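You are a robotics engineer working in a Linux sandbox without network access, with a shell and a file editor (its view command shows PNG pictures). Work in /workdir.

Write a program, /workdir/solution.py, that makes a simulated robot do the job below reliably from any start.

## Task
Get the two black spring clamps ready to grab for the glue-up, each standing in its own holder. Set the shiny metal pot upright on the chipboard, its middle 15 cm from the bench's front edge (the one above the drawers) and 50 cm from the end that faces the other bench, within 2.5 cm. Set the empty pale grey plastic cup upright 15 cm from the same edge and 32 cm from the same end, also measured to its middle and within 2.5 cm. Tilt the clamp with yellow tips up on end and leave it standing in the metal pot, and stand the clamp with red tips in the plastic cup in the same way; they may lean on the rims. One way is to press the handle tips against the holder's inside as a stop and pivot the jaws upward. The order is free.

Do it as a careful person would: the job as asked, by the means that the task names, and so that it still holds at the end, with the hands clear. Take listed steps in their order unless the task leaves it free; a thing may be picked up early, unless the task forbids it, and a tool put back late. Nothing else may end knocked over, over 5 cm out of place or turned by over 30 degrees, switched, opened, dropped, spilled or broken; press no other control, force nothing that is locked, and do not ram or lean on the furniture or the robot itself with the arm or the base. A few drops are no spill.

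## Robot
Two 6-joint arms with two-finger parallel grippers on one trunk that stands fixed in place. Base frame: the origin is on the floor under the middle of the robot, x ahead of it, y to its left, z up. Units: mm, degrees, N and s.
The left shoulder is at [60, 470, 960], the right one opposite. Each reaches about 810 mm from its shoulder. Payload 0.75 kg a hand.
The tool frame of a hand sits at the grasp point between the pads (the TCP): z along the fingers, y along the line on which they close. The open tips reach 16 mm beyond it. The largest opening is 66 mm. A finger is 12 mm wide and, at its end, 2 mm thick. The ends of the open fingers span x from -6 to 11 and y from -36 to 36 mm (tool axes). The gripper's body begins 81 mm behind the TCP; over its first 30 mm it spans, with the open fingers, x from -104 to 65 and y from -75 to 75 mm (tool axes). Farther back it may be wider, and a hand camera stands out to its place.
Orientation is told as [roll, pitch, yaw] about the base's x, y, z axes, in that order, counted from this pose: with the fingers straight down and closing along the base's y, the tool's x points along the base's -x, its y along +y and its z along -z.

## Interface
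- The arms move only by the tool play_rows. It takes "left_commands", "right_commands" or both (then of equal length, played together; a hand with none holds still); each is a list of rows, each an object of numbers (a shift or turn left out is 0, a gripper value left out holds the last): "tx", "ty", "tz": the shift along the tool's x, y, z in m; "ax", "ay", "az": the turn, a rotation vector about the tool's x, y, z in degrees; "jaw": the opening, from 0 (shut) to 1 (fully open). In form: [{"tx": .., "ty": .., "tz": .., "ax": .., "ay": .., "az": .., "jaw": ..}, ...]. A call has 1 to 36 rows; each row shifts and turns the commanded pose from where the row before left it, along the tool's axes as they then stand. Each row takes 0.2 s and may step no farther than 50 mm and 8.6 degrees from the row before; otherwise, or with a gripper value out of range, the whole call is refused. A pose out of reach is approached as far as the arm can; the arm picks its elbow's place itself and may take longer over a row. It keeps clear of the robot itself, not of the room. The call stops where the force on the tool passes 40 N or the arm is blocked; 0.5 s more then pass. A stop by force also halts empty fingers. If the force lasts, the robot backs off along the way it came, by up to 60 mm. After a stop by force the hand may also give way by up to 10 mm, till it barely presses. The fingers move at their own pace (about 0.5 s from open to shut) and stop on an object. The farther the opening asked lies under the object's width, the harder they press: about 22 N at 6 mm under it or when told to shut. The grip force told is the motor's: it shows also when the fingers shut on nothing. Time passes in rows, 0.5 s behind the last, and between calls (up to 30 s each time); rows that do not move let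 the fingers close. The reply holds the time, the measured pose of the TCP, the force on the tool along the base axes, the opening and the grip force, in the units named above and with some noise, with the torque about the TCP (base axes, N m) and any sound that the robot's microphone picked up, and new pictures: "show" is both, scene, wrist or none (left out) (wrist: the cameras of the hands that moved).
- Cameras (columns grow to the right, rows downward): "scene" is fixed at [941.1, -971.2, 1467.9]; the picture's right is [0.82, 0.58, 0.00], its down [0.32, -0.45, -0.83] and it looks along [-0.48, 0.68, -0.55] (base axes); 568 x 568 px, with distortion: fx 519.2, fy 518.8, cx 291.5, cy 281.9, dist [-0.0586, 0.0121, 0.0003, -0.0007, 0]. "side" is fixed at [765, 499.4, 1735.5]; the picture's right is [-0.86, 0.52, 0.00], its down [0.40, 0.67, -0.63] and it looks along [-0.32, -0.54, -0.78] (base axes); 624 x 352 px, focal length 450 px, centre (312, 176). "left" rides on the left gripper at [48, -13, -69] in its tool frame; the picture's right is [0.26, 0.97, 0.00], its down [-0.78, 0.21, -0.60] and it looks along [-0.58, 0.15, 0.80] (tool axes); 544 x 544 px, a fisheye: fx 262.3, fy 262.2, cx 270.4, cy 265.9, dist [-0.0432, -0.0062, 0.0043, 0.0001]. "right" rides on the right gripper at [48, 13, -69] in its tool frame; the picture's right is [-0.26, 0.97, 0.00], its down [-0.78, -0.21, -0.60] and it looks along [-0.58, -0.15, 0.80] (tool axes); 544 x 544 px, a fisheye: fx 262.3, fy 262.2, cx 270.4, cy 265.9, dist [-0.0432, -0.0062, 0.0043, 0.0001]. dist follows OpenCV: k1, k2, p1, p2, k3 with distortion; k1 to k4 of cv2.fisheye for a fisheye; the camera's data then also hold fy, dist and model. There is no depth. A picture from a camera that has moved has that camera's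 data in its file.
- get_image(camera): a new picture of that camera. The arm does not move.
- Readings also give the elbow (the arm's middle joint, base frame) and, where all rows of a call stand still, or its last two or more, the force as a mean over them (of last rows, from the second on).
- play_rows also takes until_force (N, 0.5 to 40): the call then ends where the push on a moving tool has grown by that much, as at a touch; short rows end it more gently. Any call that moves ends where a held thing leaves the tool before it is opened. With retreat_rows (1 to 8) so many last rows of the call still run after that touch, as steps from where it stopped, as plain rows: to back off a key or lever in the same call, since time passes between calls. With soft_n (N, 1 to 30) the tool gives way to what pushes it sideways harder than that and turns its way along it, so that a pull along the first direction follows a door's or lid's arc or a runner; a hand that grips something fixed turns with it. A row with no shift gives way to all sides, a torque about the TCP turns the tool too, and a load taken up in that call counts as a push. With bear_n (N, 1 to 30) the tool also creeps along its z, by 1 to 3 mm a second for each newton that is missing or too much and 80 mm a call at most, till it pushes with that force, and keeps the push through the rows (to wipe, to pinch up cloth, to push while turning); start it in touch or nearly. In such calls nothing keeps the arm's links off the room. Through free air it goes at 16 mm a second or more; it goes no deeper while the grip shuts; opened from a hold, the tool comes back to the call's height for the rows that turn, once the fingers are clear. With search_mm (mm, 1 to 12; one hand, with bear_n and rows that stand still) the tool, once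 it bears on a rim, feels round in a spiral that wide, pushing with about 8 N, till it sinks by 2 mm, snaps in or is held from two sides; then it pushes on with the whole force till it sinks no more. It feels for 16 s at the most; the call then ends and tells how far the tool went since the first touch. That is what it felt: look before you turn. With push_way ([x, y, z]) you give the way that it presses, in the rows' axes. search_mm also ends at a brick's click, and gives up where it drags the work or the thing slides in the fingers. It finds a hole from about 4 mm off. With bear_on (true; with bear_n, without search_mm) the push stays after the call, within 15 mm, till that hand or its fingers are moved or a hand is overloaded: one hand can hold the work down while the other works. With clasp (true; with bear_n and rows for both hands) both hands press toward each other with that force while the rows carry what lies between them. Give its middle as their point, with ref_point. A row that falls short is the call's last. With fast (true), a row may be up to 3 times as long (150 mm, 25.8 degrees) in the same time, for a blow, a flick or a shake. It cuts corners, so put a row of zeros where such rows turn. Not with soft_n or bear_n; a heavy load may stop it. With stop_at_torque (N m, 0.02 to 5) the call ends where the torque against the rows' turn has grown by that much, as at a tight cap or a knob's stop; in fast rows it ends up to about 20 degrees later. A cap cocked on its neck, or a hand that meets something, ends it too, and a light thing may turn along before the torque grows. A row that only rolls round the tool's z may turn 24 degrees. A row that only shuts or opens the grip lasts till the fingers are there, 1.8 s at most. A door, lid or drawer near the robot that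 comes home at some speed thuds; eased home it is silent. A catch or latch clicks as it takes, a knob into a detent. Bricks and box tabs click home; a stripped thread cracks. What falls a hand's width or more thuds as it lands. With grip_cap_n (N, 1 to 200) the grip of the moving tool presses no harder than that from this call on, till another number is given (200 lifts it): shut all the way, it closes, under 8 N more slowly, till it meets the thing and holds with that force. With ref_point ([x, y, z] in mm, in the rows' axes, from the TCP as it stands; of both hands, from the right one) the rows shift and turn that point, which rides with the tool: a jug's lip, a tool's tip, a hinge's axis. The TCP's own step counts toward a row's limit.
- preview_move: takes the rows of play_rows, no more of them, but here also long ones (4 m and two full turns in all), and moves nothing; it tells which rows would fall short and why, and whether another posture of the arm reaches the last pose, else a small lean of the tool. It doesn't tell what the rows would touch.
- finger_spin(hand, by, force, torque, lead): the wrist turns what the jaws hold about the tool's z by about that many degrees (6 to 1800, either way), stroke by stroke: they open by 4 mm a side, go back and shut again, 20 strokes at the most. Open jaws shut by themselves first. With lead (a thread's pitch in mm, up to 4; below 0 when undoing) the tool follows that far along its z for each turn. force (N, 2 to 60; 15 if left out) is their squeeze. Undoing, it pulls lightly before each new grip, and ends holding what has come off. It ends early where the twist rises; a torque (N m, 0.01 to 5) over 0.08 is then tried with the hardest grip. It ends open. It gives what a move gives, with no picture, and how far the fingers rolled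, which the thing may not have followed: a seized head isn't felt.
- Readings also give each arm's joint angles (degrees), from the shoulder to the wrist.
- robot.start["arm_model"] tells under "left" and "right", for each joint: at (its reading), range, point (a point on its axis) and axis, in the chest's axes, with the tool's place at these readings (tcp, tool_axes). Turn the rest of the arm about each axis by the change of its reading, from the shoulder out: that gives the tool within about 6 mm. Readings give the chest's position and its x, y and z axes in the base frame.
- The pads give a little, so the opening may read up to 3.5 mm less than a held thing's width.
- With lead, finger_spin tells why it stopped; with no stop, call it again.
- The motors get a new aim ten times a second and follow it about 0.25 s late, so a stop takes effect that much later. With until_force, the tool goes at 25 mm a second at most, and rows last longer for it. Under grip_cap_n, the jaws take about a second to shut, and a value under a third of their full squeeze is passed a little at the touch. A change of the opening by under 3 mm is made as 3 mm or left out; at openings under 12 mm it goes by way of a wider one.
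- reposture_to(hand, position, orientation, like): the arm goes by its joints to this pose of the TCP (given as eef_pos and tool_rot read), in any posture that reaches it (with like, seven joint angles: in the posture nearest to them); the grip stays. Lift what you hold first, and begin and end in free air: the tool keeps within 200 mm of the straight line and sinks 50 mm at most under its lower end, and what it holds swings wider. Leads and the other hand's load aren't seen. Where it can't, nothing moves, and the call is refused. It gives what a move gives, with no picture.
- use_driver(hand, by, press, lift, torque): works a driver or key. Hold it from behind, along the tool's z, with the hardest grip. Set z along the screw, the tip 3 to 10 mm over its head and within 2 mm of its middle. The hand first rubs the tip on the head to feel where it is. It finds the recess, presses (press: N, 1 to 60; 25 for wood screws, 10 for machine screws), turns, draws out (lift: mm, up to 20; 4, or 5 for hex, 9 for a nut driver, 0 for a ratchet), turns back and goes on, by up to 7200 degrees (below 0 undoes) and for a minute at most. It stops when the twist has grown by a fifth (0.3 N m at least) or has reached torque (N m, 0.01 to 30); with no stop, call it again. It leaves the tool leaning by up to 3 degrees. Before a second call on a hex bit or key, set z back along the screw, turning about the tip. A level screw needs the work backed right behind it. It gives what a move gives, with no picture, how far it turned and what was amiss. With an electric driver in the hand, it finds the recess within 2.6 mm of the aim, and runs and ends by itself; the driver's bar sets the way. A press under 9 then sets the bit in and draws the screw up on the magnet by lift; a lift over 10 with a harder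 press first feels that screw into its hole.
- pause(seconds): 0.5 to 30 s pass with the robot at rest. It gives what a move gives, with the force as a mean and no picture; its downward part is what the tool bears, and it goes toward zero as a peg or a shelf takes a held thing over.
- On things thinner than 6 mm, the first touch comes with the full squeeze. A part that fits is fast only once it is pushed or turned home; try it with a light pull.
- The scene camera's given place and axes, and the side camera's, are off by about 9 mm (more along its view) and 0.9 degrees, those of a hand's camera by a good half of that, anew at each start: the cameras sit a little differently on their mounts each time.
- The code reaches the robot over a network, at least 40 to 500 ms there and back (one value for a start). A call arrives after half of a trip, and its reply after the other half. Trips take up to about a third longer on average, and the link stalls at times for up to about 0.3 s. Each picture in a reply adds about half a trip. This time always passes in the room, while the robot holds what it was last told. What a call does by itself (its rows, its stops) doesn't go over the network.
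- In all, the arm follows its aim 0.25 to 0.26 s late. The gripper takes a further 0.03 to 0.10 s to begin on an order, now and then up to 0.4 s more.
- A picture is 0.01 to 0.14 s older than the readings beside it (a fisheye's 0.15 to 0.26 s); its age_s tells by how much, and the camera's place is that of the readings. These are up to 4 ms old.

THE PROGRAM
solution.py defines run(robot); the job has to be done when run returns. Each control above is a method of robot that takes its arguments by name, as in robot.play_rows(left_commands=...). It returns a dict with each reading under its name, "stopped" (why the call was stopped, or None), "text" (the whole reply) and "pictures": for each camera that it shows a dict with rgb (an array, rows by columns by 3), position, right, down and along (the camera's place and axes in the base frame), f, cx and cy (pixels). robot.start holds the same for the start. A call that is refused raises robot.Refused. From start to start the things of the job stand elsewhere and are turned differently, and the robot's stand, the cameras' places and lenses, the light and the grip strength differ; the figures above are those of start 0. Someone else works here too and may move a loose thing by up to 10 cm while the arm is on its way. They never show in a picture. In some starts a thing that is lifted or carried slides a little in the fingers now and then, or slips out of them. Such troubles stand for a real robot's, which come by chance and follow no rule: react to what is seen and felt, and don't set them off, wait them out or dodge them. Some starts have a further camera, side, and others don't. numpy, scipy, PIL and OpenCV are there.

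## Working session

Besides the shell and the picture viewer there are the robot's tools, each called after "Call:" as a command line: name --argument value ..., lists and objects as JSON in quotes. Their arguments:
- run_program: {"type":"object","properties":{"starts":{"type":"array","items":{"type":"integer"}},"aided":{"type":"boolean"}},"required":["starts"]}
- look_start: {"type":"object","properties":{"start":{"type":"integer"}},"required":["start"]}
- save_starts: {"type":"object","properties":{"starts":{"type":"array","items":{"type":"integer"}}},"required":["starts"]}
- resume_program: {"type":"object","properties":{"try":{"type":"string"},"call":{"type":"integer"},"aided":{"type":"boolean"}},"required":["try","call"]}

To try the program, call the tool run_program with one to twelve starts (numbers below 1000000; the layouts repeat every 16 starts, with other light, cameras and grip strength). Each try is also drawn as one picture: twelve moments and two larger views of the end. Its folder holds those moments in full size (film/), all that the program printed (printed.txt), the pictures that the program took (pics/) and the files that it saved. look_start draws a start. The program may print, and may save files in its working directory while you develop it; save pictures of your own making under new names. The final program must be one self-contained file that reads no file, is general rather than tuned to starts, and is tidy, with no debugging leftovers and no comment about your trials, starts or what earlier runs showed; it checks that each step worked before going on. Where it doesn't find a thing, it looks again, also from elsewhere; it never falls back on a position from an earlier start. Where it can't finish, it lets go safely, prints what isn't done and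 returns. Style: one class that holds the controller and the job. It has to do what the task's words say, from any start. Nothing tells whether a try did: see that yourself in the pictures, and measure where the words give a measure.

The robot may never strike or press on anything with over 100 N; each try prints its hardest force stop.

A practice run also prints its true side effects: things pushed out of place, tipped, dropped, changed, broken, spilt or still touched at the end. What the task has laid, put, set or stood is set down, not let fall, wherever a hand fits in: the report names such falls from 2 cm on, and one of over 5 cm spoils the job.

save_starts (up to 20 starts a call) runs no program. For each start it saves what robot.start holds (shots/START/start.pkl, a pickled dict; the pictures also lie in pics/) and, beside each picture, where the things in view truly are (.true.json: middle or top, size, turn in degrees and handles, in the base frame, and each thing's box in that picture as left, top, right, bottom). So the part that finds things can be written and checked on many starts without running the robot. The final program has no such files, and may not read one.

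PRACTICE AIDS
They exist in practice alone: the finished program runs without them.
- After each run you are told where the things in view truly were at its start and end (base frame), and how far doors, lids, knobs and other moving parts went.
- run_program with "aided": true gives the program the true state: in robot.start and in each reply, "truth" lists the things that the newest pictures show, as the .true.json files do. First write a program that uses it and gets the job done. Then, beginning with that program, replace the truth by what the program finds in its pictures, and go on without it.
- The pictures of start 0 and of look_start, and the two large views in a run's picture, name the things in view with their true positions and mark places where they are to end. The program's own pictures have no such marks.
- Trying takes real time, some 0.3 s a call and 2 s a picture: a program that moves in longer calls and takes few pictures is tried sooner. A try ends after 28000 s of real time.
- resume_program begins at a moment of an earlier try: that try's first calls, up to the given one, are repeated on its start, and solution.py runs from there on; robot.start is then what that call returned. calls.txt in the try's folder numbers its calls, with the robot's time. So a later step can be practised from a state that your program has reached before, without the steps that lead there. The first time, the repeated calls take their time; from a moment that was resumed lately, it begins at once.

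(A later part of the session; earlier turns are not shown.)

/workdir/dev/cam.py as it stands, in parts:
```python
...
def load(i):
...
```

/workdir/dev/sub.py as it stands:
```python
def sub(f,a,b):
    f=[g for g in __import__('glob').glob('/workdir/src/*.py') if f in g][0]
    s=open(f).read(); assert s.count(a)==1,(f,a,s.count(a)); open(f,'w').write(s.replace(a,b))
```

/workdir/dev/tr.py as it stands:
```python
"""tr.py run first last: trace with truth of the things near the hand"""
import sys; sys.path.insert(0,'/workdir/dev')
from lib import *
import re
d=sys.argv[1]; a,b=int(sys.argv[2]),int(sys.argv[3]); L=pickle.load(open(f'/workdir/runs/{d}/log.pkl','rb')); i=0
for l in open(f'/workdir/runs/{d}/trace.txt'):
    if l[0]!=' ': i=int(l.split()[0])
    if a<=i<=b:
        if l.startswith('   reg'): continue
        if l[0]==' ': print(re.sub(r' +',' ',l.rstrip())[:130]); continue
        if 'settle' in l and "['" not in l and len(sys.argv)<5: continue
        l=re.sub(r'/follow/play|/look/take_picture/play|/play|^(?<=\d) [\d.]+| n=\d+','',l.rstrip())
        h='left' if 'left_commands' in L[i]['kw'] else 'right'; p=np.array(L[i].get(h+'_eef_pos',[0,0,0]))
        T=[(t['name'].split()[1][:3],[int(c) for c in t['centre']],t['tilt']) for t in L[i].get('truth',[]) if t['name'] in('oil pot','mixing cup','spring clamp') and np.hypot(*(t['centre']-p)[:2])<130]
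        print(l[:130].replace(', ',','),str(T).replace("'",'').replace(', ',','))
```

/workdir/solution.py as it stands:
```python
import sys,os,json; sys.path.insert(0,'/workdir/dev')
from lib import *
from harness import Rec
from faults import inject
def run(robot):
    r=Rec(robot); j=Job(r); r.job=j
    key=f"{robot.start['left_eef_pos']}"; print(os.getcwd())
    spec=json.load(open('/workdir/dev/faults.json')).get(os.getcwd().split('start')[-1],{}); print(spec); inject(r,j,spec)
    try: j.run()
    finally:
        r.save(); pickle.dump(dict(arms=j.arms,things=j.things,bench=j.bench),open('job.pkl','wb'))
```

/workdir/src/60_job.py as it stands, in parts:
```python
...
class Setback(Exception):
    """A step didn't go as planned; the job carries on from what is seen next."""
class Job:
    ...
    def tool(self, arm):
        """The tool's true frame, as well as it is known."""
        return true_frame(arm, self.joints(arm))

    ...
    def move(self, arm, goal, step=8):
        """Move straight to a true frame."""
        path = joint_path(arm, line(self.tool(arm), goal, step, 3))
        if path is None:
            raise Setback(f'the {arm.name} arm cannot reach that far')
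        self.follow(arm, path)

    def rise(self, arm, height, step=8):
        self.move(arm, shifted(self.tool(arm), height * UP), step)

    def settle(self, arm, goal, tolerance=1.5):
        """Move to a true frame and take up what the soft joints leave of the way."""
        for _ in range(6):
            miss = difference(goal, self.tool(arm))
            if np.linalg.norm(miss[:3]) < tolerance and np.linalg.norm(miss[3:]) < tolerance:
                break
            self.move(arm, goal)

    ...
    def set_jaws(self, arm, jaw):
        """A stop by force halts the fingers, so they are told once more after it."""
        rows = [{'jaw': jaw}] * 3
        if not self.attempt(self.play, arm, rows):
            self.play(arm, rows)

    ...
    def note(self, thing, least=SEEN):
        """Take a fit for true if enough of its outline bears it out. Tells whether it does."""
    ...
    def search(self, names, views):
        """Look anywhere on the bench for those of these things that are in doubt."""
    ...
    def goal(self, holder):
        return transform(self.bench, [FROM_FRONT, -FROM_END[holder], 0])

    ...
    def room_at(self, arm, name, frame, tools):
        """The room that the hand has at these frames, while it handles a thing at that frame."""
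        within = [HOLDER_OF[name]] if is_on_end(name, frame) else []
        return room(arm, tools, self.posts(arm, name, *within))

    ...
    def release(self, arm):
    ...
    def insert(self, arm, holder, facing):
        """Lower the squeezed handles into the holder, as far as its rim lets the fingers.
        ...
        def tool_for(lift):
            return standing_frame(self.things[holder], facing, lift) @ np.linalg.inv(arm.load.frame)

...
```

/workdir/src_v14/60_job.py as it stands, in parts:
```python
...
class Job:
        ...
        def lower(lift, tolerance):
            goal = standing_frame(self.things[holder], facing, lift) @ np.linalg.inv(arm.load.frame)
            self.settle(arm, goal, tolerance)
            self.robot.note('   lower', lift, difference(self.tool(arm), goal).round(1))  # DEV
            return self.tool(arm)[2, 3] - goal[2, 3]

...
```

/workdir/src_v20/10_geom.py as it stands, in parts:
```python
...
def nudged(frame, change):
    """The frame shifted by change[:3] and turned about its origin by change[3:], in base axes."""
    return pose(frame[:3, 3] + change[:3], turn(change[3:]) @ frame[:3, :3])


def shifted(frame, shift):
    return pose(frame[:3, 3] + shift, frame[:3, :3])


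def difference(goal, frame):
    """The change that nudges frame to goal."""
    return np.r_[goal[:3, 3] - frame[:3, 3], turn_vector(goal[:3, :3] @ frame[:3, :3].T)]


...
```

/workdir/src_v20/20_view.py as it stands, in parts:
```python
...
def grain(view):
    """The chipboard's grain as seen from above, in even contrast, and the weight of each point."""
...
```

View /workdir/runs/023_start64/film.png

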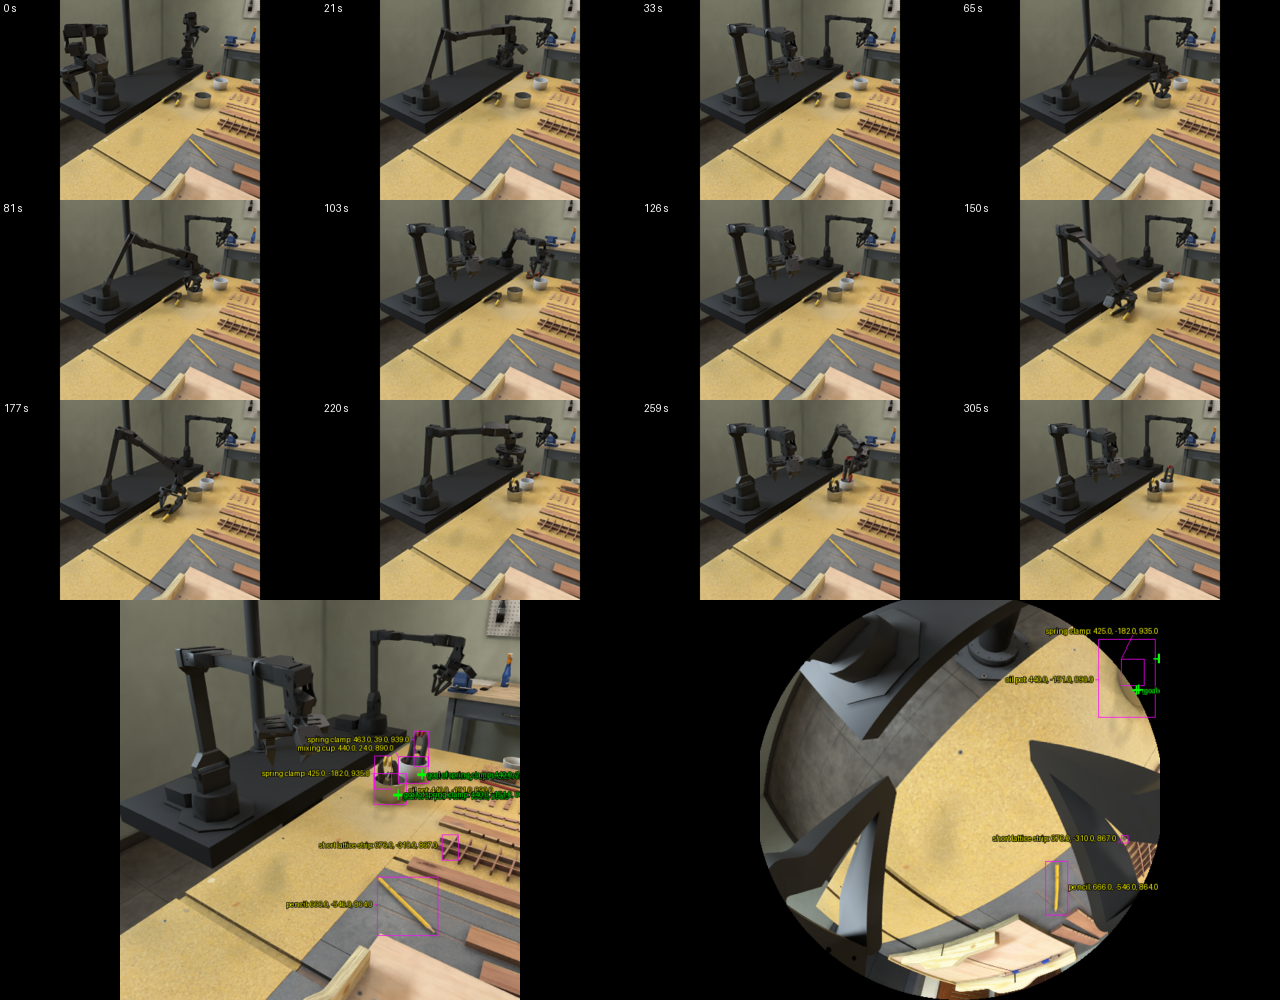

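```bash
cd /workdir && python3 - <<'EOF'
import glob,re,numpy as np
D={}
for f in sorted(glob.glob('runs/*/trace.txt')):
    s=int(re.search(r'start(\d+)',f).group(1))
    if s==54: continue
    for l in open(f):
        if l.startswith(('   load red','   load yellow')):
            x=[float(v) for v in re.findall(r'-?\d+\.?\d*',l)]
            if len(x)>=13 and x[6]<-18 and x[10]>.55: D.setdefault(s,{}).setdefault(l.split()[1],[]).append((x[12],x[9],x[6]))
R=sorted((round(np.median([a[0] for a in v]),1),round(np.median([a[1] for a in v]),1),round(np.median([a[2] for a in v]),1),s,k[0]) for s,d in D.items() for k,v in d.items())
print(len(D)); print(' '.join(f'{a}N/{b}/{c}/s{s}{k}' for a,b,c,s,k in R[:22])); print(np.percentile([r[0] for r in R],[0,10,25,50,75,90,100]))
EOF
ls runs | head -3
```

```text
40
17.8N/11.0/-25.6/s42r 18.6N/12.8/-25.4/s42y 18.8N/13.6/-26.2/s33r 18.8N/14.9/-27.0/s66y 19.5N/17.8/-28.7/s41r 19.6N/10.1/-21.5/s66r 19.7N/18.2/-27.6/s37y 19.8N/15.6/-26.1/s33y 20.0N/13.0/-26.1/s34y 20.5N/14.7/-25.0/s62y 20.5N/18.2/-27.0/s36y 20.6N/16.2/-24.1/s34r 20.9N/14.6/-25.8/s37r 21.0N/17.0/-25.8/s36r 21.5N/17.8/-26.7/s62r 21.7N/20.3/-27.9/s41y 24.3N/21.4/-28.0/s38y 24.7N/22.3/-28.3/s68y 24.8N/21.0/-28.1/s38r 25.0N/19.4/-26.9/s53y 25.3N/19.1/-26.4/s60y 25.6N/17.2/-25.3/s53r
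[17.8   19.98  25.225 29.65  32.425 32.8   33.1  ]
002_start5
003_start3
004_start4
```

```bash
cd /workdir && cat >> dev/faults.py <<'EOF'
    if 'least' in spec: lib.LEAST_SQUEEZE=spec['least']; lib.MOST_TRIES=4
EOF
cat > dev/faults.json <<'EOF'
{"70":{"cap":16,"least":-5},"71":{"cap":17,"least":-5},"72":{"cap":15,"least":-5}}
EOF
```

```text
(no output)
```

Call:
run_program --starts '[70,71,72]' --aided true

```text
start 70: the program ran to its end; ended at 382 s after 162 calls; force stops 0; side effects: none; picture: runs/024_start70/film.png
truly, at the start (base frame, mm): oil pot middle [505.0, -87.0, 890.0], turned -7.0 degrees; chipboard outfeed top [435.0, -155.0, 860.0], turned 90.0 degrees; mixing cup middle [458.0, 322.0, 890.0], turned 8.0 degrees; spring clamp middle [504.0, -223.0, 873.0], turned 3.0 degrees; spring clamp middle [356.0, 197.0, 872.0], turned -165.0 degrees; sanding block middle [680.0, 245.0, 875.0], turned -174.0 degrees; short lattice strip middle [622.0, 63.0, 862.0], turned 88.0 degrees; glue brush middle [715.0, 200.0, 865.0], turned 178.0 degrees; short lattice strip middle [663.0, 73.0, 862.0], turned 94.0 degrees; glue dish middle [710.0, 335.0, 879.0], turned 90.0 degrees
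truly, at the end (base frame, mm): oil pot middle [437.0, -104.0, 890.0], turned -8.0 degrees; chipboard outfeed top [435.0, -155.0, 860.0], turned 90.0 degrees; mixing cup middle [438.0, 78.0, 890.0], turned -18.0 degrees; spring clamp middle [418.0, -112.0, 945.0], turned 169.0 degrees; spring clamp middle [458.0, 80.0, 946.0], turned 52.0 degrees; pencil middle [666.0, -496.0, 864.0], turned 152.0 degrees; glue dish middle [710.0, 335.0, 879.0], turned 90.0 degrees; short lattice strip middle [676.0, -260.0, 867.0], turned 90.0 degrees
/workdir/runs/024_start70
{'cap': 16, 'least': -5}
survey
place_holder pot
place_holder cup
stand_clamp yellow
stand_clamp yellow
stand_clamp red
look_for pot
Both clamps stand in their holders.

start 71: the program ran to its end; ended at 324 s after 145 calls; force stops 0; side effects: none; picture: runs/024_start71/film.png
truly, at the start (base frame, mm): oil pot middle [428.0, -235.0, 890.0], turned -109.0 degrees; chipboard outfeed top [385.0, -155.0, 860.0], turned 90.0 degrees; mixing cup middle [466.0, 313.0, 890.0], turned -125.0 degrees; spring clamp middle [286.0, -155.0, 873.0], turned 82.0 degrees; spring clamp middle [298.0, 294.0, 872.0], turned 122.0 degrees; short lattice strip middle [572.0, 63.0, 862.0], turned 88.0 degrees; sanding block middle [630.0, 245.0, 875.0], turned -174.0 degrees; short lattice strip middle [613.0, 73.0, 862.0], turned 94.0 degrees; glue brush middle [665.0, 200.0, 865.0], turned 178.0 degrees; pencil middle [671.0, 165.0, 864.0], turned 174.0 degrees; short lattice strip middle [654.0, 64.0, 862.0], turned 94.0 degrees
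truly, at the end (base frame, mm): oil pot middle [390.0, -98.0, 890.0], turned -83.0 degrees; chipboard outfeed top [385.0, -155.0, 860.0], turned 90.0 degrees; mixing cup middle [385.0, 81.0, 890.0], turned -152.0 degrees; spring clamp middle [371.0, -108.0, 943.0], turned -126.0 degrees; spring clamp middle [393.0, 103.0, 945.0], turned 65.0 degrees; pencil middle [616.0, -496.0, 864.0], turned 152.0 degrees; glue dish middle [660.0, 335.0, 879.0], turned 90.0 degrees; short lattice strip middle [626.0, -260.0, 867.0], turned 90.0 degrees; sanding block middle [630.0, 245.0, 875.0], turned -174.0 degrees; short lattice strip middle [661.0, -260.0, 867.0], turned 90.0 degrees
/workdir/runs/024_start71
{'cap': 17, 'least': -5}
survey
place_holder cup
Setback: the plastic cup is not where it was.
place_holder cup
shift_clamp yellow
place_holder pot
stand_clamp yellow
stand_clamp red
look_for pot
Both clamps stand in their holders.

start 72: the program ran to its end; ended at 287 s after 130 calls; force stops 0; side effects: none; picture: runs/024_start72/film.png
truly, at the start (base frame, mm): oil pot middle [510.0, -381.0, 890.0], turned 156.0 degrees; chipboard outfeed top [435.0, -205.0, 860.0], turned 90.0 degrees; mixing cup middle [484.0, 235.0, 890.0], turned -116.0 degrees; spring clamp middle [379.0, -376.0, 873.0], turned -91.0 degrees; spring clamp middle [348.0, 172.0, 872.0], turned 90.0 degrees; short lattice strip middle [622.0, 13.0, 862.0], turned 88.0 degrees; short lattice strip middle [676.0, -310.0, 867.0], turned 90.0 degrees; short lattice strip middle [663.0, 23.0, 862.0], turned 94.0 degrees
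truly, at the end (base frame, mm): oil pot middle [437.0, -147.0, 890.0], turned -176.0 degrees; chipboard outfeed top [435.0, -205.0, 860.0], turned 90.0 degrees; mixing cup middle [436.0, 31.0, 890.0], turned -149.0 degrees; spring clamp middle [437.0, -127.0, 949.0], turned 40.0 degrees; spring clamp middle [444.0, 53.0, 949.0], turned 54.0 degrees; pencil middle [666.0, -546.0, 864.0], turned 152.0 degrees; short lattice strip middle [676.0, -310.0, 867.0], turned 90.0 degrees
/workdir/runs/024_start72
{'cap': 15, 'least': -5}
survey
place_holder pot
place_holder cup
stand_clamp yellow
stand_clamp red
look_for pot
Both clamps stand in their holders.
```

```bash
cd /workdir && export OMP_NUM_THREADS=1 OPENBLAS_NUM_THREADS=1 && for r in 024_start72 024_start70; do n=$(grep "insert" runs/$r/trace.txt | head -1 | cut -d' ' -f1); python3 dev/tr.py $r $n $((n+20)) all | cut -c1-170 | sed '/leave\/look_for/,+2!b' | head -34; echo; done; grep -h "   lower" runs/023*/trace.txt | python3 -c "
import sys,re,numpy as np
R=np.array([[float(v) for v in re.findall(r'-?\d+\.?\d*',l)] for l in sys.stdin]); L=R[R[:,0]<20]; print(L[:,0].round(1), L[:,3])"
```

```text
68 161.2 insert/check_load r [425.5,-133.9,1016.6] F=[0.5,1.4,5.4] w=63.5 [(pot,[436,-147,890],0),(cla,[434,-127,1013],91)]
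 load yellow [ 0.4 -0. -0.5 -0.1 0.1 0.7] [-18.8 -0.1 -0.8] 0.3 0.83 417 13.8
 fit pot [ 435.9 -145.3 858. ] 90 -0.0 1.0 68
69 162.6 insert/settle/move r [426.6,-132.8,1006.2] F=[0.1,-3.2,3.2] w=63.5 [(pot,[436,-147,890],0),(cla,[436,-126,1003],91)]
70 163.6 insert/check_load r [426.3,-133.0,1005.4] F=[-1.8,-4.4,1.6] w=63.5 [(pot,[436,-147,890],0),(cla,[436,-126,1002],91)]
 load yellow [ 0. 0. 0. 0. 0. -0.2] [-18.9 -0.2 -0.8] 0.4 0.86 420 13.9
 fit pot [ 436. -144.9 859.1] 90 -0.0 1.0 65
71 164.8 insert/settle/move r [426.1,-133.2,1004.2] F=[4.0,7.0,-7.1] w=63.5 [(pot,[436,-147,890],0),(cla,[435,-127,1001],91)]
72 165.8 insert/settle/move r [426.3,-132.6,1005.7] F=[0.4,-0.8,-8.6] w=63.5 [(pot,[436,-147,890],0),(cla,[435,-126,1002],91)]
73 166.9 insert/settle/move r [427.4,-131.1,1009.4] F=[0.8,2.1,-8.1] w=63.5 [(pot,[436,-147,890],0),(cla,[436,-124,1006],91)]
74 168.3 insert/settle/move r [428.5,-131.4,997.2] F=[0.5,3.3,10.2] w=63.5 [(pot,[436,-147,890],0),(cla,[438,-125,994],89)]
75 169.5 insert/settle/move r [430.1,-131.6,996.7] F=[2.8,6.9,14.6] w=63.5 [(pot,[436,-147,890],0),(cla,[440,-125,994],88)]
76 170.8 insert/settle/move r [429.8,-131.3,996.6] F=[6.4,1.7,18.2] w=63.5 [(pot,[436,-147,890],0),(cla,[440,-125,994],88)]
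77 172.3 insert/settle/move r [421.9,-133.7,971.2] F=[2.3,0.6,4.8] w=62.2 [(pot,[429,-149,890],0),(cla,[432,-129,971],87)]
78 173.7 insert/settle/move r [425.9,-132.8,980.9] F=[0.2,3.5,-9.7] w=62.2 [(pot,[435,-148,900],1),(cla,[436,-128,980],88)]
79 175.0 insert/settle/move r [427.0,-131.8,989.3] F=[-2.0,0.0,-9.8] w=62.2 [(pot,[437,-146,908],2),(cla,[437,-127,989],89)]
 lower 44.0 [-0.5 0. -0.1 0.2 -0. -0.1]
80 176.4 insert/settle/move r [428.2,-132.5,971.6] F=[1.4,2.5,4.4] w=62.2 [(pot,[438,-147,890],1),(cla,[438,-128,972],89)]
 lower 27 [ 1.3 -1.6 -0.8 0.2 0.2 -0.1]
81 177.8 insert/settle/move r [426.6,-131.3,948.8] F=[2.5,0.6,5.7] w=61.8 [(pot,[437,-147,890],0),(cla,[437,-127,950],89)]
 lower 4 [-0.2 -0.9 0.2 -0.2 -0. 0.1]
82 179.4 stand_clamp/release/set_jaws r [426.0,-130.3,946.7] F=[-0.5,-1.6,2.6] w=66.0 [(pot,[437,-147,890],0),(cla,[437,-127,949],89)]
83 181.8 stand_clamp/release/move r [424.6,-133.3,972.3] F=[0.2,-1.9,-7.8] w=66.0 [(pot,[437,-147,890],0),(cla,[437,-127,949],89)]
84 185.4 stand_clamp/leave/move r [361.8,-137.7,1028.7] F=[6.9,9.6,-3.9] w=66.0 [(pot,[437,-147,890],0),(cla,[437,-127,949],89)]
85 189.9 look_for/travel/go r [381.1,-142.7,1088.5] F=[-8.6,-13.1,-8.0] w=66.0 [(pot,[437,-147,890],0),(cla,[437,-127,949],89)]
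86 190.9 leave/look_for r [381.4,-142.4,1088.7] F=[-7.0,-10.0,-5.9] w=66.0 [(pot,[437,-147,890],0),(cla,[437,-127,949],89)]
 fit pot [ 436.8 -145. 859.9] 89 0.0 0.87 61
 fit yellow [ 436.9 -147.2 956.5] 2 6.3 0.87 198
87 198.0 travel/park/go r [337.9,-476.6,1060.8] F=[13.8,-1.3,3.7] w=66.0 []
88 203.6 pick/travel/go l [365.5,184.8,951.6] F=[3.2,0.5,6.4] w=66.0 [(cla,[348,172,872],2)]

99 240.0 insert/check_load r [445.1,-108.7,1011.6] F=[1.5,0.2,4.0] w=64.2 [(pot,[439,-100,890],0),(cla,[419,-113,1013],91)]
 load yellow [-0.3 0.6 0.7 -1.4 -0.5 1.6] [-23. -0.7 -1.7] 2.0 0.74 395 14.4
 fit pot [ 438.3 -100.4 858.3] 90 -0.0 1.0 96
100 241.8 insert/settle/move r [446.1,-110.1,994.8] F=[20.0,8.6,-1.5] w=64.5 [(pot,[439,-100,890],0),(cla,[420,-114,996],92)]
101 243.0 insert/settle/move r [446.0,-110.1,996.2] F=[7.8,3.4,-6.6] w=64.2 [(pot,[439,-100,890],0),(cla,[420,-114,998],92)]
102 244.3 insert/settle/move r [444.5,-108.0,1002.4] F=[2.3,0.1,-9.0] w=64.2 [(pot,[439,-100,890],0),(cla,[418,-111,1004],92)]
103 245.5 insert/check_load r [444.6,-107.7,1003.0] F=[3.5,-0.2,-7.6] w=64.2 [(pot,[439,-100,890],0),(cla,[418,-111,1004],92)]
 load yellow [-0. 0. 0. 0.1 0.1 -0.3] [-23. -0.7 -1.5] 1.9 0.74 393 14.2
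 fit pot [ 439. -100.6 858.6] 90 -0.0 1.0 97
104 247.4 insert/settle/move r [443.1,-106.2,992.1] F=[6.6,2.9,12.4] w=64.2 [(pot,[438,-100,891],2),(cla,[416,-109,994],90)]
105 249.4 insert/settle/move r [446.0,-112.1,971.9] F=[-12.1,-5.6,0.4] w=62.6 [(pot,[437,-103,890],0),(cla,[420,-115,975],88)]
106 250.8 insert/settle/move r [448.8,-109.9,978.3] F=[0.8,1.8,-6.6] w=62.6 [(pot,[439,-102,890],0),(cla,[423,-113,981],89)]
107 252.1 insert/settle/move r [448.4,-109.9,981.9] F=[13.4,5.6,-5.7] w=62.6 [(pot,[439,-102,890],0),(cla,[422,-112,985],89)]
108 253.3 insert/settle/move r [445.8,-107.6,984.8] F=[9.4,4.0,-8.5] w=62.6 [(pot,[439,-102,890],0),(cla,[420,-110,988],89)]
 lower 44.0 [-0.3 1. 0.8 0. -0. -0. ]
109 255.0 insert/settle/move r [443.1,-107.8,963.0] F=[3.5,-0.4,4.5] w=62.6 [(pot,[437,-104,890],0),(cla,[417,-111,966],89)]
110 256.2 insert/settle/move r [445.2,-108.3,963.8] F=[-3.5,-1.5,-3.0] w=62.6 [(pot,[437,-104,890],0),(cla,[419,-111,967],89)]
111 257.5 insert/settle/move r [447.3,-108.7,965.7] F=[-6.1,-2.2,-5.6] w=62.6 [(pot,[440,-102,890],0),(cla,[421,-112,969],89)]
 lower 27 [ 0.6 -0. -1.7 0.3 0.2 -0.1]
112 259.1 insert/settle/move r [445.8,-109.6,942.9] F=[3.3,0.2,5.3] w=62.3 [(pot,[438,-103,890],0),(cla,[419,-113,946],89)]
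 lower 4 [-1.2 -1.2 -0.9 0.1 0.2 0. ]
113 261.2 stand_clamp/release/set_jaws r [445.6,-109.6,942.3] F=[-5.4,-2.9,-0.9] w=66.0 [(pot,[438,-104,890],0),(cla,[419,-113,945],88)]
114 263.8 stand_clamp/release/move r [443.3,-110.4,963.1] F=[4.9,2.7,-7.3] w=66.0 [(pot,[437,-104,890],0),(cla,[418,-113,945],88)]
115 267.7 stand_clamp/leave/move r [476.1,-167.2,1015.4] F=[-0.7,1.5,-7.1] w=66.0 [(pot,[437,-104,890],0),(cla,[418,-112,945],88)]
116 271.9 look_for/travel/go r [439.9,-162.9,1089.5] F=[18.1,8.2,6.0] w=66.0 [(pot,[437,-104,890],0),(cla,[418,-112,945],88)]
117 273.1 leave/look_for r [439.8,-162.9,1089.6] F=[16.7,7.5,4.4] w=66.0 [(pot,[437,-104,890],0),(cla,[418,-112,945],88)]
 fit pot [ 439. -102.9 860.7] 90 0.0 0.91 58
 fit yellow [ 438.8 -101.5 953.7] 1 6.3 0.78 153
118 279.9 travel/park/go r [340.8,-474.8,1066.0] F=[14.1,-1.2,3.4] w=66.0 []
119 287.5 pick/travel/go l [332.9,213.1,947.3] F=[2.3,-3.6,6.2] w=65.7 [(cla,[356,197,872],2)]

[4.  4.  5.8 4.  4.  4.  4.  4.1 4.  4.  4.  4.  4.  4.  4.  4. ] [-0.5 -0.6 -1.2  0.4 -0.1  0.  -1.   0.3 -1.6 -0.   0.4 -0.2 -0.1  0.2
  0.1 -1. ]
```

```bash
cd /workdir && cat > /tmp/e4.py <<'EOF'
import sys,re; sys.path.insert(0,'/workdir/dev')
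from sub import sub
sub('60_','''# The squeeze of a clamp that stands in a holder, and the least with which it is put in.
WEDGED, LEAST_SQUEEZE = 6.5, 8''','''# The squeeze of a clamp that stands in a holder, and the least with which it goes in freely.
WEDGED, FREE_SQUEEZE = 6.5, 8''')
sub('60_','''            if arm.load.squeeze < LEAST_SQUEEZE or lowest > 16 or \\
                    self.room_at(arm, name, tool_for(0) @ arm.load.frame, [tool_for(lowest)]) < 0:
                raise Setback(f'{TITLES[name]} has slid in the fingers')
            self.settle(arm, tool_for(HOLDER_HEIGHT + 3))
        self.unsure.add(holder)
        for lift in (HOLDER_HEIGHT - 16, 27, lowest):
            self.settle(arm, tool_for(lift), 3)
            self.robot.note('   lower', lift, difference(self.tool(arm), tool_for(lift)).round(1))  # DEV
            if self.tool(arm)[2, 3] > tool_for(lift)[2, 3] + 8:
                raise Setback('the handles have caught on the rim')
        return lowest

    def push_home(self, arm, gap):
        """With the open fingers round a clamp that is wedged above its holder's floor, push it down."""
        self.rise(arm, gap - 22)
        self.set_jaws(arm, 0.0)
        self.rise(arm, -gap - 3, 3)
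        self.set_jaws(arm, 1.0)
        self.rise(arm, 25, 4)
''','''            if lowest > 16 or self.room_at(arm, name, tool_for(0) @ arm.load.frame, [tool_for(lowest)]) < 0:
                raise Setback(f'{TITLES[name]} has slid in the fingers')
            # If a new grip does no better, the handles' round ends have to wedge their way in.
            tight = arm.load.squeeze < FREE_SQUEEZE
            if tight and self.tries[self.stand_clamp, name] < 3:
                raise Setback(f'{TITLES[name]} is not squeezed enough')
            self.settle(arm, tool_for(HOLDER_HEIGHT + 3))
        self.unsure.add(holder)
        for lift in (HOLDER_HEIGHT - 16, 27, lowest):
            if self.lower(arm, tool_for(lift)) > 8:
                raise Setback('the handles have caught on the rim')
            self.robot.note('   lower', lift, difference(self.tool(arm), tool_for(lift)).round(1))  # DEV
        # Wedging drives the clamp up in the fingers.
        return lowest + (8 if tight else 0)

    def push_home(self, arm, lowest, gap):
        """Grip higher up a clamp that is wedged above its holder's floor, and push it down by the gap.

        The tool's frame `lowest` is as low as the rim lets the fingers go."""
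        self.settle(arm, shifted(lowest, (gap + 8) * UP), 3)
        self.set_jaws(arm, 0.0)
        self.move(arm, shifted(lowest, 3 * UP), 3)
        self.set_jaws(arm, 1.0)
        self.rise(arm, 28, 4)
''')
sub('60_','''        self.release(arm)
        if gap > 6:
            self.push_home(arm, gap)
''','''        lowest = self.tool(arm)
        self.release(arm)
        if gap > 6:
            self.push_home(arm, lowest, gap)
''')
sub('60_','''    def way(self, arm, joints, goal, load):''','''    def lower(self, arm, goal):
        """Move down to a true frame, pressing on where the tool is held up. Gives the height that is left."""
        for _ in range(6):
            if self.tool(arm)[2, 3] < goal[2, 3] + 2.5:
                break
            self.move(arm, goal)
        return self.tool(arm)[2, 3] - goal[2, 3]

    def way(self, arm, joints, goal, load):''')
EOF
python3 /tmp/e4.py && cat > dev/faults.json <<'EOF'
{"73":{"cap":16},"74":{"cap":14},"75":{"cap":15},"76":{"lean":[8]}}
EOF
```

```text
(no output)
```

Call:
run_program --starts '[73,74,75,76]' --aided true

```text
start 73: the program ran to its end; ended at 572 s after 247 calls; force stops 0; side effects: none; picture: runs/025_start73/film.png
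truly, at the start (base frame, mm): oil pot middle [444.0, -238.0, 890.0], turned -178.0 degrees; chipboard outfeed top [385.0, -205.0, 860.0], turned 90.0 degrees; mixing cup middle [460.0, 231.0, 890.0], turned -157.0 degrees; spring clamp middle [370.0, -356.0, 873.0], turned -35.0 degrees; spring clamp middle [324.0, 238.0, 872.0], turned -95.0 degrees; short lattice strip middle [572.0, 13.0, 862.0], turned 89.0 degrees; short lattice strip middle [613.0, 23.0, 862.0], turned 94.0 degrees; pencil middle [616.0, -545.0, 864.0], turned 152.0 degrees; sanding block middle [630.0, 195.0, 875.0], turned -174.0 degrees
truly, at the end (base frame, mm): oil pot middle [391.0, -151.0, 890.0], turned -177.0 degrees; chipboard outfeed top [385.0, -205.0, 860.0], turned 90.0 degrees; mixing cup middle [393.0, 37.0, 890.0], turned 168.0 degrees; spring clamp middle [370.0, -151.0, 940.0], turned 140.0 degrees; spring clamp middle [406.0, 16.0, 940.0], turned -101.0 degrees; pencil middle [616.0, -545.0, 864.0], turned 152.0 degrees; short lattice strip middle [626.0, -310.0, 867.0], turned 90.0 degrees; short lattice strip middle [661.0, -310.0, 867.0], turned 90.0 degrees; glue dish middle [660.0, 285.0, 879.0], turned 90.0 degrees; short lattice strip middle [696.0, -310.0, 867.0], turned 90.0 degrees; sanding block middle [630.0, 195.0, 875.0], turned -174.0 degrees
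truly, parts that move: top bench drawer slides from 0 (shut) to 380 (open) mm: 0 at the start, 0 to 0 on the way, 0 at the end
/workdir/runs/025_start73
{'cap': 16}
survey
place_holder pot
Setback: the metal pot is not where it was.
look_for pot
place_holder pot
place_holder cup
stand_clamp yellow
Setback: the clamp with yellow tips is not squeezed enough.
look_for yellow
stand_clamp yellow
Setback: the clamp with yellow tips is not squeezed enough.
look_for yellow
stand_clamp yellow
stand_clamp red
Setback: the clamp with red tips is not squeezed enough.
look_for red
stand_clamp red
Setback: the clamp with red tips is not squeezed enough.
look_for red
stand_clamp red
look_for pot
Both clamps stand in their holders.

start 74: the program ran to its end; ended at 593 s after 264 calls; force stops 0; side effects: none; picture: runs/025_start74/film.png
truly, at the start (base frame, mm): oil pot middle [401.0, -184.0, 890.0], turned -100.0 degrees; chipboard outfeed top [335.0, -155.0, 860.0], turned 90.0 degrees; mixing cup middle [388.0, 299.0, 890.0], turned 8.0 degrees; spring clamp middle [260.0, -364.0, 873.0], turned -142.0 degrees; spring clamp middle [238.0, 251.0, 872.0], turned -74.0 degrees; short lattice strip middle [522.0, 63.0, 862.0], turned 88.0 degrees; short lattice strip middle [563.0, 73.0, 862.0], turned 94.0 degrees; short lattice strip middle [576.0, -260.0, 867.0], turned 90.0 degrees; sanding block middle [580.0, 245.0, 875.0], turned -174.0 degrees; short lattice strip middle [604.0, 64.0, 862.0], turned 94.0 degrees; glue brush middle [615.0, 200.0, 865.0], turned 178.0 degrees
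truly, at the end (base frame, mm): oil pot middle [338.0, -100.0, 890.0], turned -93.0 degrees; chipboard outfeed top [335.0, -155.0, 860.0], turned 90.0 degrees; mixing cup middle [341.0, 81.0, 890.0], turned -20.0 degrees; spring clamp middle [333.0, -78.0, 940.0], turned 62.0 degrees; spring clamp middle [351.0, 47.0, 940.0], turned -105.0 degrees; pencil middle [566.0, -496.0, 864.0], turned 152.0 degrees; glue dish middle [610.0, 335.0, 879.0], turned 90.0 degrees; short lattice strip middle [576.0, -260.0, 867.0], turned 90.0 degrees; sanding block middle [580.0, 245.0, 875.0], turned -174.0 degrees; short lattice strip middle [611.0, -260.0, 867.0], turned 90.0 degrees; glue brush middle [615.0, 200.0, 865.0], turned 178.0 degrees; short lattice strip middle [645.0, -260.0, 867.0], turned 90.0 degrees; scorched stile middle [705.0, -365.0, 866.0], turned 92.0 degrees; long lattice strip middle [680.0, -277.0, 867.0], turned 180.0 degrees
truly, parts that move: top bench drawer slides from 0 (shut) to 380 (open) mm: 0 at the start, 0 to 0 on the way, 0 at the end
/workdir/runs/025_start74
{'cap': 14}
survey
place_holder pot
place_holder cup
stand_clamp yellow
Setback: the right arm stopped short (stopped in row 6 (right hand): the held thing left the tool; the commanded pose is now the measured one).
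Setback: the clamp with yellow tips is not in the hand.
look_for yellow
stand_clamp yellow
Setback: the clamp with yellow tips is not squeezed enough.
look_for yellow
stand_clamp yellow
stand_clamp red
Setback: the left arm stopped short (stopped in row 9 (left hand): the held thing left the tool; the commanded pose is now the measured one).
look_for red
stand_clamp red
Setback: the clamp with red tips is not squeezed enough.
look_for red
stand_clamp red
look_for pot
look_for cup
look_for red
look_for red
place_holder cup
look_for pot
Both clamps stand in their holders.

start 75: the program ran to its end; ended at 554 s after 233 calls; force stops 0; side effects: none; picture: runs/025_start75/film.png
truly, at the start (base frame, mm): oil pot middle [455.0, -296.0, 890.0], turned -18.0 degrees; chipboard outfeed top [385.0, -155.0, 860.0], turned 90.0 degrees; mixing cup middle [493.0, 170.0, 890.0], turned 93.0 degrees; spring clamp middle [303.0, -335.0, 873.0], turned 156.0 degrees; spring clamp middle [311.0, 261.0, 872.0], turned 11.0 degrees; short lattice strip middle [572.0, 63.0, 862.0], turned 88.0 degrees; short lattice strip middle [613.0, 73.0, 862.0], turned 94.0 degrees; short lattice strip middle [626.0, -260.0, 867.0], turned 90.0 degrees; short lattice strip middle [661.0, -260.0, 867.0], turned 90.0 degrees
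truly, at the end (base frame, mm): oil pot middle [395.0, -103.0, 890.0], turned 19.0 degrees; chipboard outfeed top [385.0, -155.0, 860.0], turned 90.0 degrees; mixing cup middle [389.0, 87.0, 890.0], turned 93.0 degrees; spring clamp middle [370.0, -91.0, 940.0], turned 119.0 degrees; spring clamp middle [413.0, 83.0, 941.0], turned -5.0 degrees; pencil middle [616.0, -496.0, 864.0], turned 152.0 degrees; glue dish middle [660.0, 335.0, 879.0], turned 90.0 degrees; short lattice strip middle [626.0, -260.0, 867.0], turned 90.0 degrees; sanding block middle [630.0, 245.0, 875.0], turned -174.0 degrees; short lattice strip middle [661.0, -260.0, 867.0], turned 90.0 degrees
truly, parts that move: top bench drawer slides from 0 (shut) to 380 (open) mm: 0 at the start, 0 to 0 on the way, 0 at the end
/workdir/runs/025_start75
{'cap': 15}
survey
place_holder pot
place_holder cup
Setback: the plastic cup is not where it was.
place_holder cup
stand_clamp yellow
Setback: the clamp with yellow tips is not squeezed enough.
look_for yellow
stand_clamp yellow
Setback: the clamp with yellow tips is not squeezed enough.
look_for yellow
stand_clamp yellow
stand_clamp red
Setback: the left arm stopped short (stopped in row 8 (left hand): the held thing left the tool; the commanded pose is now the measured one).
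Setback: the left arm stopped short (stopped in row 6 (left hand): the held thing left the tool; the commanded pose is now the measured one).
look_for red
stand_clamp red
Setback: the clamp with red tips is not squeezed enough.
look_for red
place_holder cup
stand_clamp red
look_for pot
Both clamps stand in their holders.

start 76: the program ran to its end; ended at 259 s after 126 calls; force stops 0; side effects: none; picture: runs/025_start76/film.png
truly, at the start (base frame, mm): oil pot middle [465.0, -144.0, 890.0], turned -173.0 degrees; chipboard outfeed top [385.0, -155.0, 860.0], turned 90.0 degrees; mixing cup middle [481.0, 56.0, 890.0], turned 47.0 degrees; spring clamp middle [296.0, -284.0, 873.0], turned 134.0 degrees; spring clamp middle [344.0, 338.0, 872.0], turned -17.0 degrees; short lattice strip middle [572.0, 63.0, 862.0], turned 88.0 degrees; short lattice strip middle [626.0, -260.0, 867.0], turned 90.0 degrees; short lattice strip middle [613.0, 73.0, 862.0], turned 94.0 degrees; short lattice strip middle [661.0, -260.0, 867.0], turned 90.0 degrees; sanding block middle [630.0, 245.0, 875.0], turned -174.0 degrees
truly, at the end (base frame, mm): oil pot middle [391.0, -98.0, 890.0], turned -175.0 degrees; chipboard outfeed top [385.0, -155.0, 860.0], turned 90.0 degrees; mixing cup middle [389.0, 76.0, 890.0], turned 47.0 degrees; spring clamp middle [366.0, -100.0, 941.0], turned -164.0 degrees; spring clamp middle [410.0, 78.0, 940.0], turned 7.0 degrees; pencil middle [616.0, -496.0, 864.0], turned 152.0 degrees; short lattice strip middle [626.0, -260.0, 867.0], turned 90.0 degrees; sanding block middle [630.0, 245.0, 875.0], turned -174.0 degrees; short lattice strip middle [661.0, -260.0, 867.0], turned 90.0 degrees
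/workdir/runs/025_start76
{'lean': [8]}
survey
look_for cup
place_holder pot
place_holder cup
stand_clamp yellow
stand_clamp red
look_for pot
Both clamps stand in their holders.
```

```bash
cd /workdir && export OMP_NUM_THREADS=1 OPENBLAS_NUM_THREADS=1 && r=025_start74; n=$(grep "insert" runs/$r/trace.txt | tail -1 | cut -d' ' -f1); python3 dev/tr.py $r $((n-4)) $((n+16)) all | cut -c1-170 | grep -v "^ fit red" | head -40; echo; r=025_start75; n=$(grep "left the tool" runs/$r/trace.txt | head -1 | cut -d' ' -f1); python3 dev/tr.py $r $((n-2)) $((n+8)) | cut -c1-190
```

```text
208 445.7 insert/lower/move l [341.6,82.3,988.6] F=[3.4,-1.4,12.2] w=64.2 [(cup,[342,78,890],1),(cla,[359,67,995],89)]
209 446.9 insert/lower/move l [341.7,82.0,987.1] F=[4.0,-1.9,17.6] w=64.5 [(cup,[342,79,890],1),(cla,[359,66,994],89)]
210 448.0 insert/lower/move l [341.5,82.7,981.2] F=[-10.7,3.4,15.3] w=65.1 [(cup,[340,80,893],5),(cla,[361,66,988],89)]
 lower 44.0 [-1.7 -2.4 1.5 -0.1 1.3 0.6]
211 449.9 insert/lower/move l [344.0,89.0,948.2] F=[0.0,0.7,5.1] w=65.1 [(cup,[342,94,890],0),(cla,[363,71,956],80)]
 lower 27 [ 1. 4.2 -14.4 1.3 -0.4 -0.6]
212 451.1 insert/lower/move l [342.0,85.6,939.5] F=[2.6,0.0,7.1] w=64.7 [(cup,[342,94,890],0),(cla,[361,67,947],78)]
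 lower 4 [-0.7 0.9 0.2 0.1 0.3 -0.1]
213 453.2 stand_clamp/release/set_jaws l [342.1,85.4,939.6] F=[-4.9,2.4,-0.5] w=66.0 [(cup,[342,94,890],0),(cla,[361,66,947],77)]
214 455.6 stand_clamp/release/move l [341.0,86.6,963.4] F=[0.0,-1.0,-8.8] w=66.0 [(cup,[339,95,890],0),(cla,[358,67,947],76)]
215 456.6 push_home/settle/move l [344.2,84.2,959.9] F=[-7.8,6.1,2.8] w=66.0 [(cup,[339,95,890],0),(cla,[358,66,947],76)]
216 458.5 stand_clamp/push_home/set_jaws l [345.0,84.0,959.8] F=[-4.2,4.4,2.7] w=60.7 [(cup,[341,94,890],0),(cla,[360,65,947],76)]
217 460.9 stand_clamp/push_home/move l [342.4,84.5,947.0] F=[3.9,-3.5,9.8] w=59.0 [(cup,[348,101,890],0),(cla,[358,66,940],64)]
218 463.3 stand_clamp/push_home/set_jaws l [342.5,84.4,947.2] F=[-5.7,1.8,-0.6] w=66.0 [(cup,[348,101,890],0),(cla,[358,67,940],64)]
219 465.4 push_home/rise/move l [340.5,86.8,965.5] F=[0.5,-0.5,-8.3] w=66.0 [(cup,[348,102,890],0),(cla,[357,67,940],64)]
220 469.0 stand_clamp/leave/move l [371.6,141.2,1020.8] F=[-1.3,-1.5,-7.8] w=66.0 [(cup,[348,102,890],0),(cla,[357,67,940],64)]
221 472.5 look_for/travel/go l [367.2,129.4,1088.5] F=[0.0,-0.2,-7.5] w=66.0 [(cup,[348,102,890],0),(cla,[357,67,940],64)]
222 473.5 leave/look_for l [367.1,129.4,1089.0] F=[0.2,0.8,-7.1] w=66.0 [(cup,[348,102,890],0),(cla,[357,67,940],64)]
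 fit cup [336.7 79.9 858.9] 90 0.0 0.16 33
223 482.1 travel/park/go l [345.7,469.7,1066.9] F=[13.2,0.3,3.3] w=66.0 []
224 488.2 look_for/travel/go r [296.1,-136.1,1075.2] F=[5.3,6.8,0.8] w=66.0 [(pot,[338,-100,890],0),(cla,[332,-78,940],85)]
225 489.2 look_for r [296.1,-136.1,1075.4] F=[4.2,6.7,1.5] w=66.0 [(pot,[338,-100,890],0),(cla,[332,-78,940],85)]
 fit pot [340.4 -98.1 859.8] 89 0.0 0.94 64
 fit yellow [346.2 -94.6 947.9] 4 6.6 0.82 215
226 494.3 look_for/travel/go r [315.0,23.1,1076.6] F=[-10.1,-21.6,-10.9] w=66.0 [(pot,[338,-100,890],0),(cup,[348,102,890],0),(cla,[332,-78,940],85),(cla,[357,67,940],64)
227 495.2 look_for r [315.0,23.3,1076.7] F=[-9.9,-20.1,-10.4] w=66.0 [(pot,[338,-100,890],0),(cup,[348,102,890],0),(cla,[332,-78,940],85),(cla,[357,67,940],64)]
 fit cup [341.2 79.4 860.1] 89 0.0 0.36 46
 fit cup [347.2 101.1 860.4] 90 -0.0 0.72 45
228 499.7 look_for/travel/go r [314.1,25.7,1073.4] F=[9.2,15.9,9.7] w=66.0 [(pot,[338,-100,890],0),(cup,[348,102,890],0),(cla,[332,-78,940],85),(cla,[357,67,940],64)]

145 345.7 stand_clamp/take/pick/set_jaws l [302.2,238.1,878.5] F=[14.0,-7.2,0.4] w=65.0 [(cla,[304,259,872],2)]
146 346.7 pick/check_load l [302.0,238.2,878.5] F=[14.2,-6.6,0.2] w=65.0 [(cla,[304,259,872],2)]
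 load red [-6.4 -1.4 0.2 -0.5 0.3 -0.1] [-21.3 -0.3 -0. ] 0.4 0.85 402 13.0
147 350.2 take/pick/draw_in l [356.8,238.3,891.9] F=[3.5,-2.3,0.2] w=56.0  ['stopped in row 8 (left hand): the held thing left [(cla,[336,255,873],1)]
148 351.2 recover/check_load l [356.8,238.4,891.9] F=[2.2,-2.1,0.1] w=56.0 [(cla,[336,255,873],1)]
 load red [-19.8 -3.9 -14.3 0.1 0.3 1.3] [-1.2 -0.6 14.4] 0.3 0.74 354 13.6
149 354.1 put_back/travel/go l [328.4,243.7,907.2] F=[0.2,-1.0,-0.3] w=26.7  ['stopped in row 6 (left hand): the held thing le [(cla,[312,260,872],2)]
150 356.2 recover/put_back/move l [329.8,242.2,899.9] F=[7.0,-2.7,20.1] w=0.0 [(cla,[312,259,874],3)]
151 358.0 recover/release/set_jaws l [329.8,241.5,897.9] F=[4.4,-1.8,15.1] w=65.8 [(cla,[311,266,872],19)]
152 361.1 recover/rise/move l [330.2,243.3,978.6] F=[-0.9,1.1,-8.5] w=65.9 [(cla,[312,259,872],2)]
153 366.1 look_for/travel/go l [275.6,268.5,1086.5] F=[7.4,-8.6,8.0] w=65.9 [(cla,[312,259,872],2)]
154 367.1 look_for l [275.5,268.5,1086.3] F=[7.0,-7.7,7.3] w=65.9 [(cla,[312,259,872],2)]
 fit red [326.9 239.3 872.5] 89 -0.0 0.92 171
155 373.5 pick/travel/go l [331.7,245.4,946.8] F=[-13.3,7.2,-2.4] w=65.9 [(cla,[312,259,872],2)]
```

```bash
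cd /workdir && cp solution.py dev/solution_dev.py && cp -r src src_v25 && cat > /tmp/e5.py <<'EOF'
import sys,re; sys.path.insert(0,'/workdir/dev')
from sub import sub
sub('20_','''    """Move the views' frames, within the covariance of their errors, till they agree on the grain.

    Gives for each view how many matches bear it out."""''','''    """Move the views' frames, within the covariance of their errors, till they agree on the grain."""''')
sub('20_','''    support = np.zeros(len(views))
    for reach, scales in ((50,''','''    for reach, scales in ((50,''')
sub('20_','matrix, gradient, support = prior.copy(), prior @ x, np.zeros(len(views))','matrix, gradient = prior.copy(), prior @ x')
sub('20_','''                support[[i, j]] += (miss < 1).sum()
''','')
sub('20_','''            view.frame = nudged(view.given, change)
    return support
''','''            view.frame = nudged(view.given, change)
''')
EOF
python3 /tmp/e5.py && cat > dev/build.py <<'EOF'
"""Concatenates src into the self-contained solution.py."""
import glob,re
parts=[''.join(l for l in open(f) if not l.rstrip().endswith('# DEV')).strip('\n') for f in sorted(glob.glob('/workdir/src/[1-8]*.py'))]
open('/workdir/solution.py','w').write('\n\n\n'.join(parts+['def run(robot):\n    Job(robot).run()'])+'\n')
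EOF
python3 dev/build.py && python3 -m pyflakes solution.py 2>&1 | head; python3 -m pycodestyle --max-line-length=120 solution.py 2>&1 | head -3; wc solution.py; awk 'length>120{print NR": "length": "$0}' solution.py
python3 - <<'EOF'
import ast,re
s=open('/workdir/solution.py').read(); t=ast.parse(s)
names=[n.name for n in ast.walk(t) if isinstance(n,(ast.FunctionDef,ast.ClassDef))]+[x.id for n in t.body if isinstance(n,ast.Assign) for x in ast.walk(n.targets[0]) if isinstance(x,ast.Name)]
print('unused:',[n for n in names if len(re.findall(r'\b'+n+r'\b',s))<2])
import builtins,symtable
g=set(names)|{'np','cv2','Counter','product','SimpleNamespace','map_coordinates','Rotation'}|set(dir(builtins))
def walk(tb):
    for sy in tb.get_symbols():
        if sy.is_global() and sy.is_referenced() and sy.get_name() not in g: print('undefined',tb.get_name(),sy.get_name())
        if tb.get_type()=='function' and sy.is_local() and not sy.is_referenced() and sy.get_name() not in('_','self') and not any(sy.get_name() in [f.get_name() for f in c.get_symbols()] for c in tb.get_children()): print('unused local',tb.get_name(),sy.get_name())
    for c in tb.get_children(): walk(c)
walk(symtable.symtable(s,'s','exec'))
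print('methods missing:',set(re.findall(r'self\.(\w+)',s))-set(names))
EOF
```

```text
python3.13: No module named pyflakes
python3.13: No module named pycodestyle
 1602  9349 76620 solution.py
325: 121:     points = np.repeat(starts, counts, 0) + along * np.concatenate([np.linspace(0.12, 0.88, n) for n in counts])[:, None]
537: 126:         frames = [clamp.frame @ pose(lift * UP, turn(22 * level(axis))) for lift, axis in product((0, 20), range(0, 360, 90))]
622: 124:     return [pose(map_points(BENCH_Z + CLAMP_HALF_THICKNESS, 2)[peak], turn(yaws[scores[:, peak[0], peak[1]].argmax()] * UP))
831: 122:     sections = (((-3, 12), (33, 39), 5), ((-6, 17), (33, 46), -15), ((-8, 24), (43, 63), -35), ((-12, 28), (48, 75), -58))
913: 123:     return [make_grasp(np.array([-26.0, 0, -0.5]), turn([0, lean, 0]) @ -UP, np.array([0, 1.0, 0]), 28, abs(lean - 29) / 3)
1176: 122:                     effects = [offset_effects(self.arms[a.name], v.joints, v.frame[:3, 3]) * OFFSET_SIGMA for v in (a, b)]
1194: 125:             return self.note(best_fit(views, [make_thing(name, pose(at_height(frame[:3, 3], BENCH_Z), np.eye(3)))], UPRIGHT))
1370: 122:         arm.load = make_thing(name, np.linalg.inv(arm.gripped_at) @ self.things[name].frame, 18.0 if grasp.slide else 0.0)
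1520: 128:             self.travel(arm, shifted(grounded(tool if self.room_at(arm, name, found, [tool]) > 0 else arm.gripped_at), 17 * UP))
unused: ['__init__']
undefined top name
undefined top x
undefined top side
unused local jacobian step
unused local genexpr .0
unused local ring radius
unused local ring z
unused local sections side
unused local misses moved
unused local genexpr .0
unused local genexpr .0
unused local genexpr .0
unused local stations frame
unused local slips grip
unused local genexpr .0
unused local resting_places height
unused local in_the_way hull
unused local genexpr .0
unused local genexpr .0
unused local genexpr .0
methods missing: {'map', 'tries', 'state', 'unsure', 'things', 'bench', 'arms', 'fixed_cameras', 'robot'}
```

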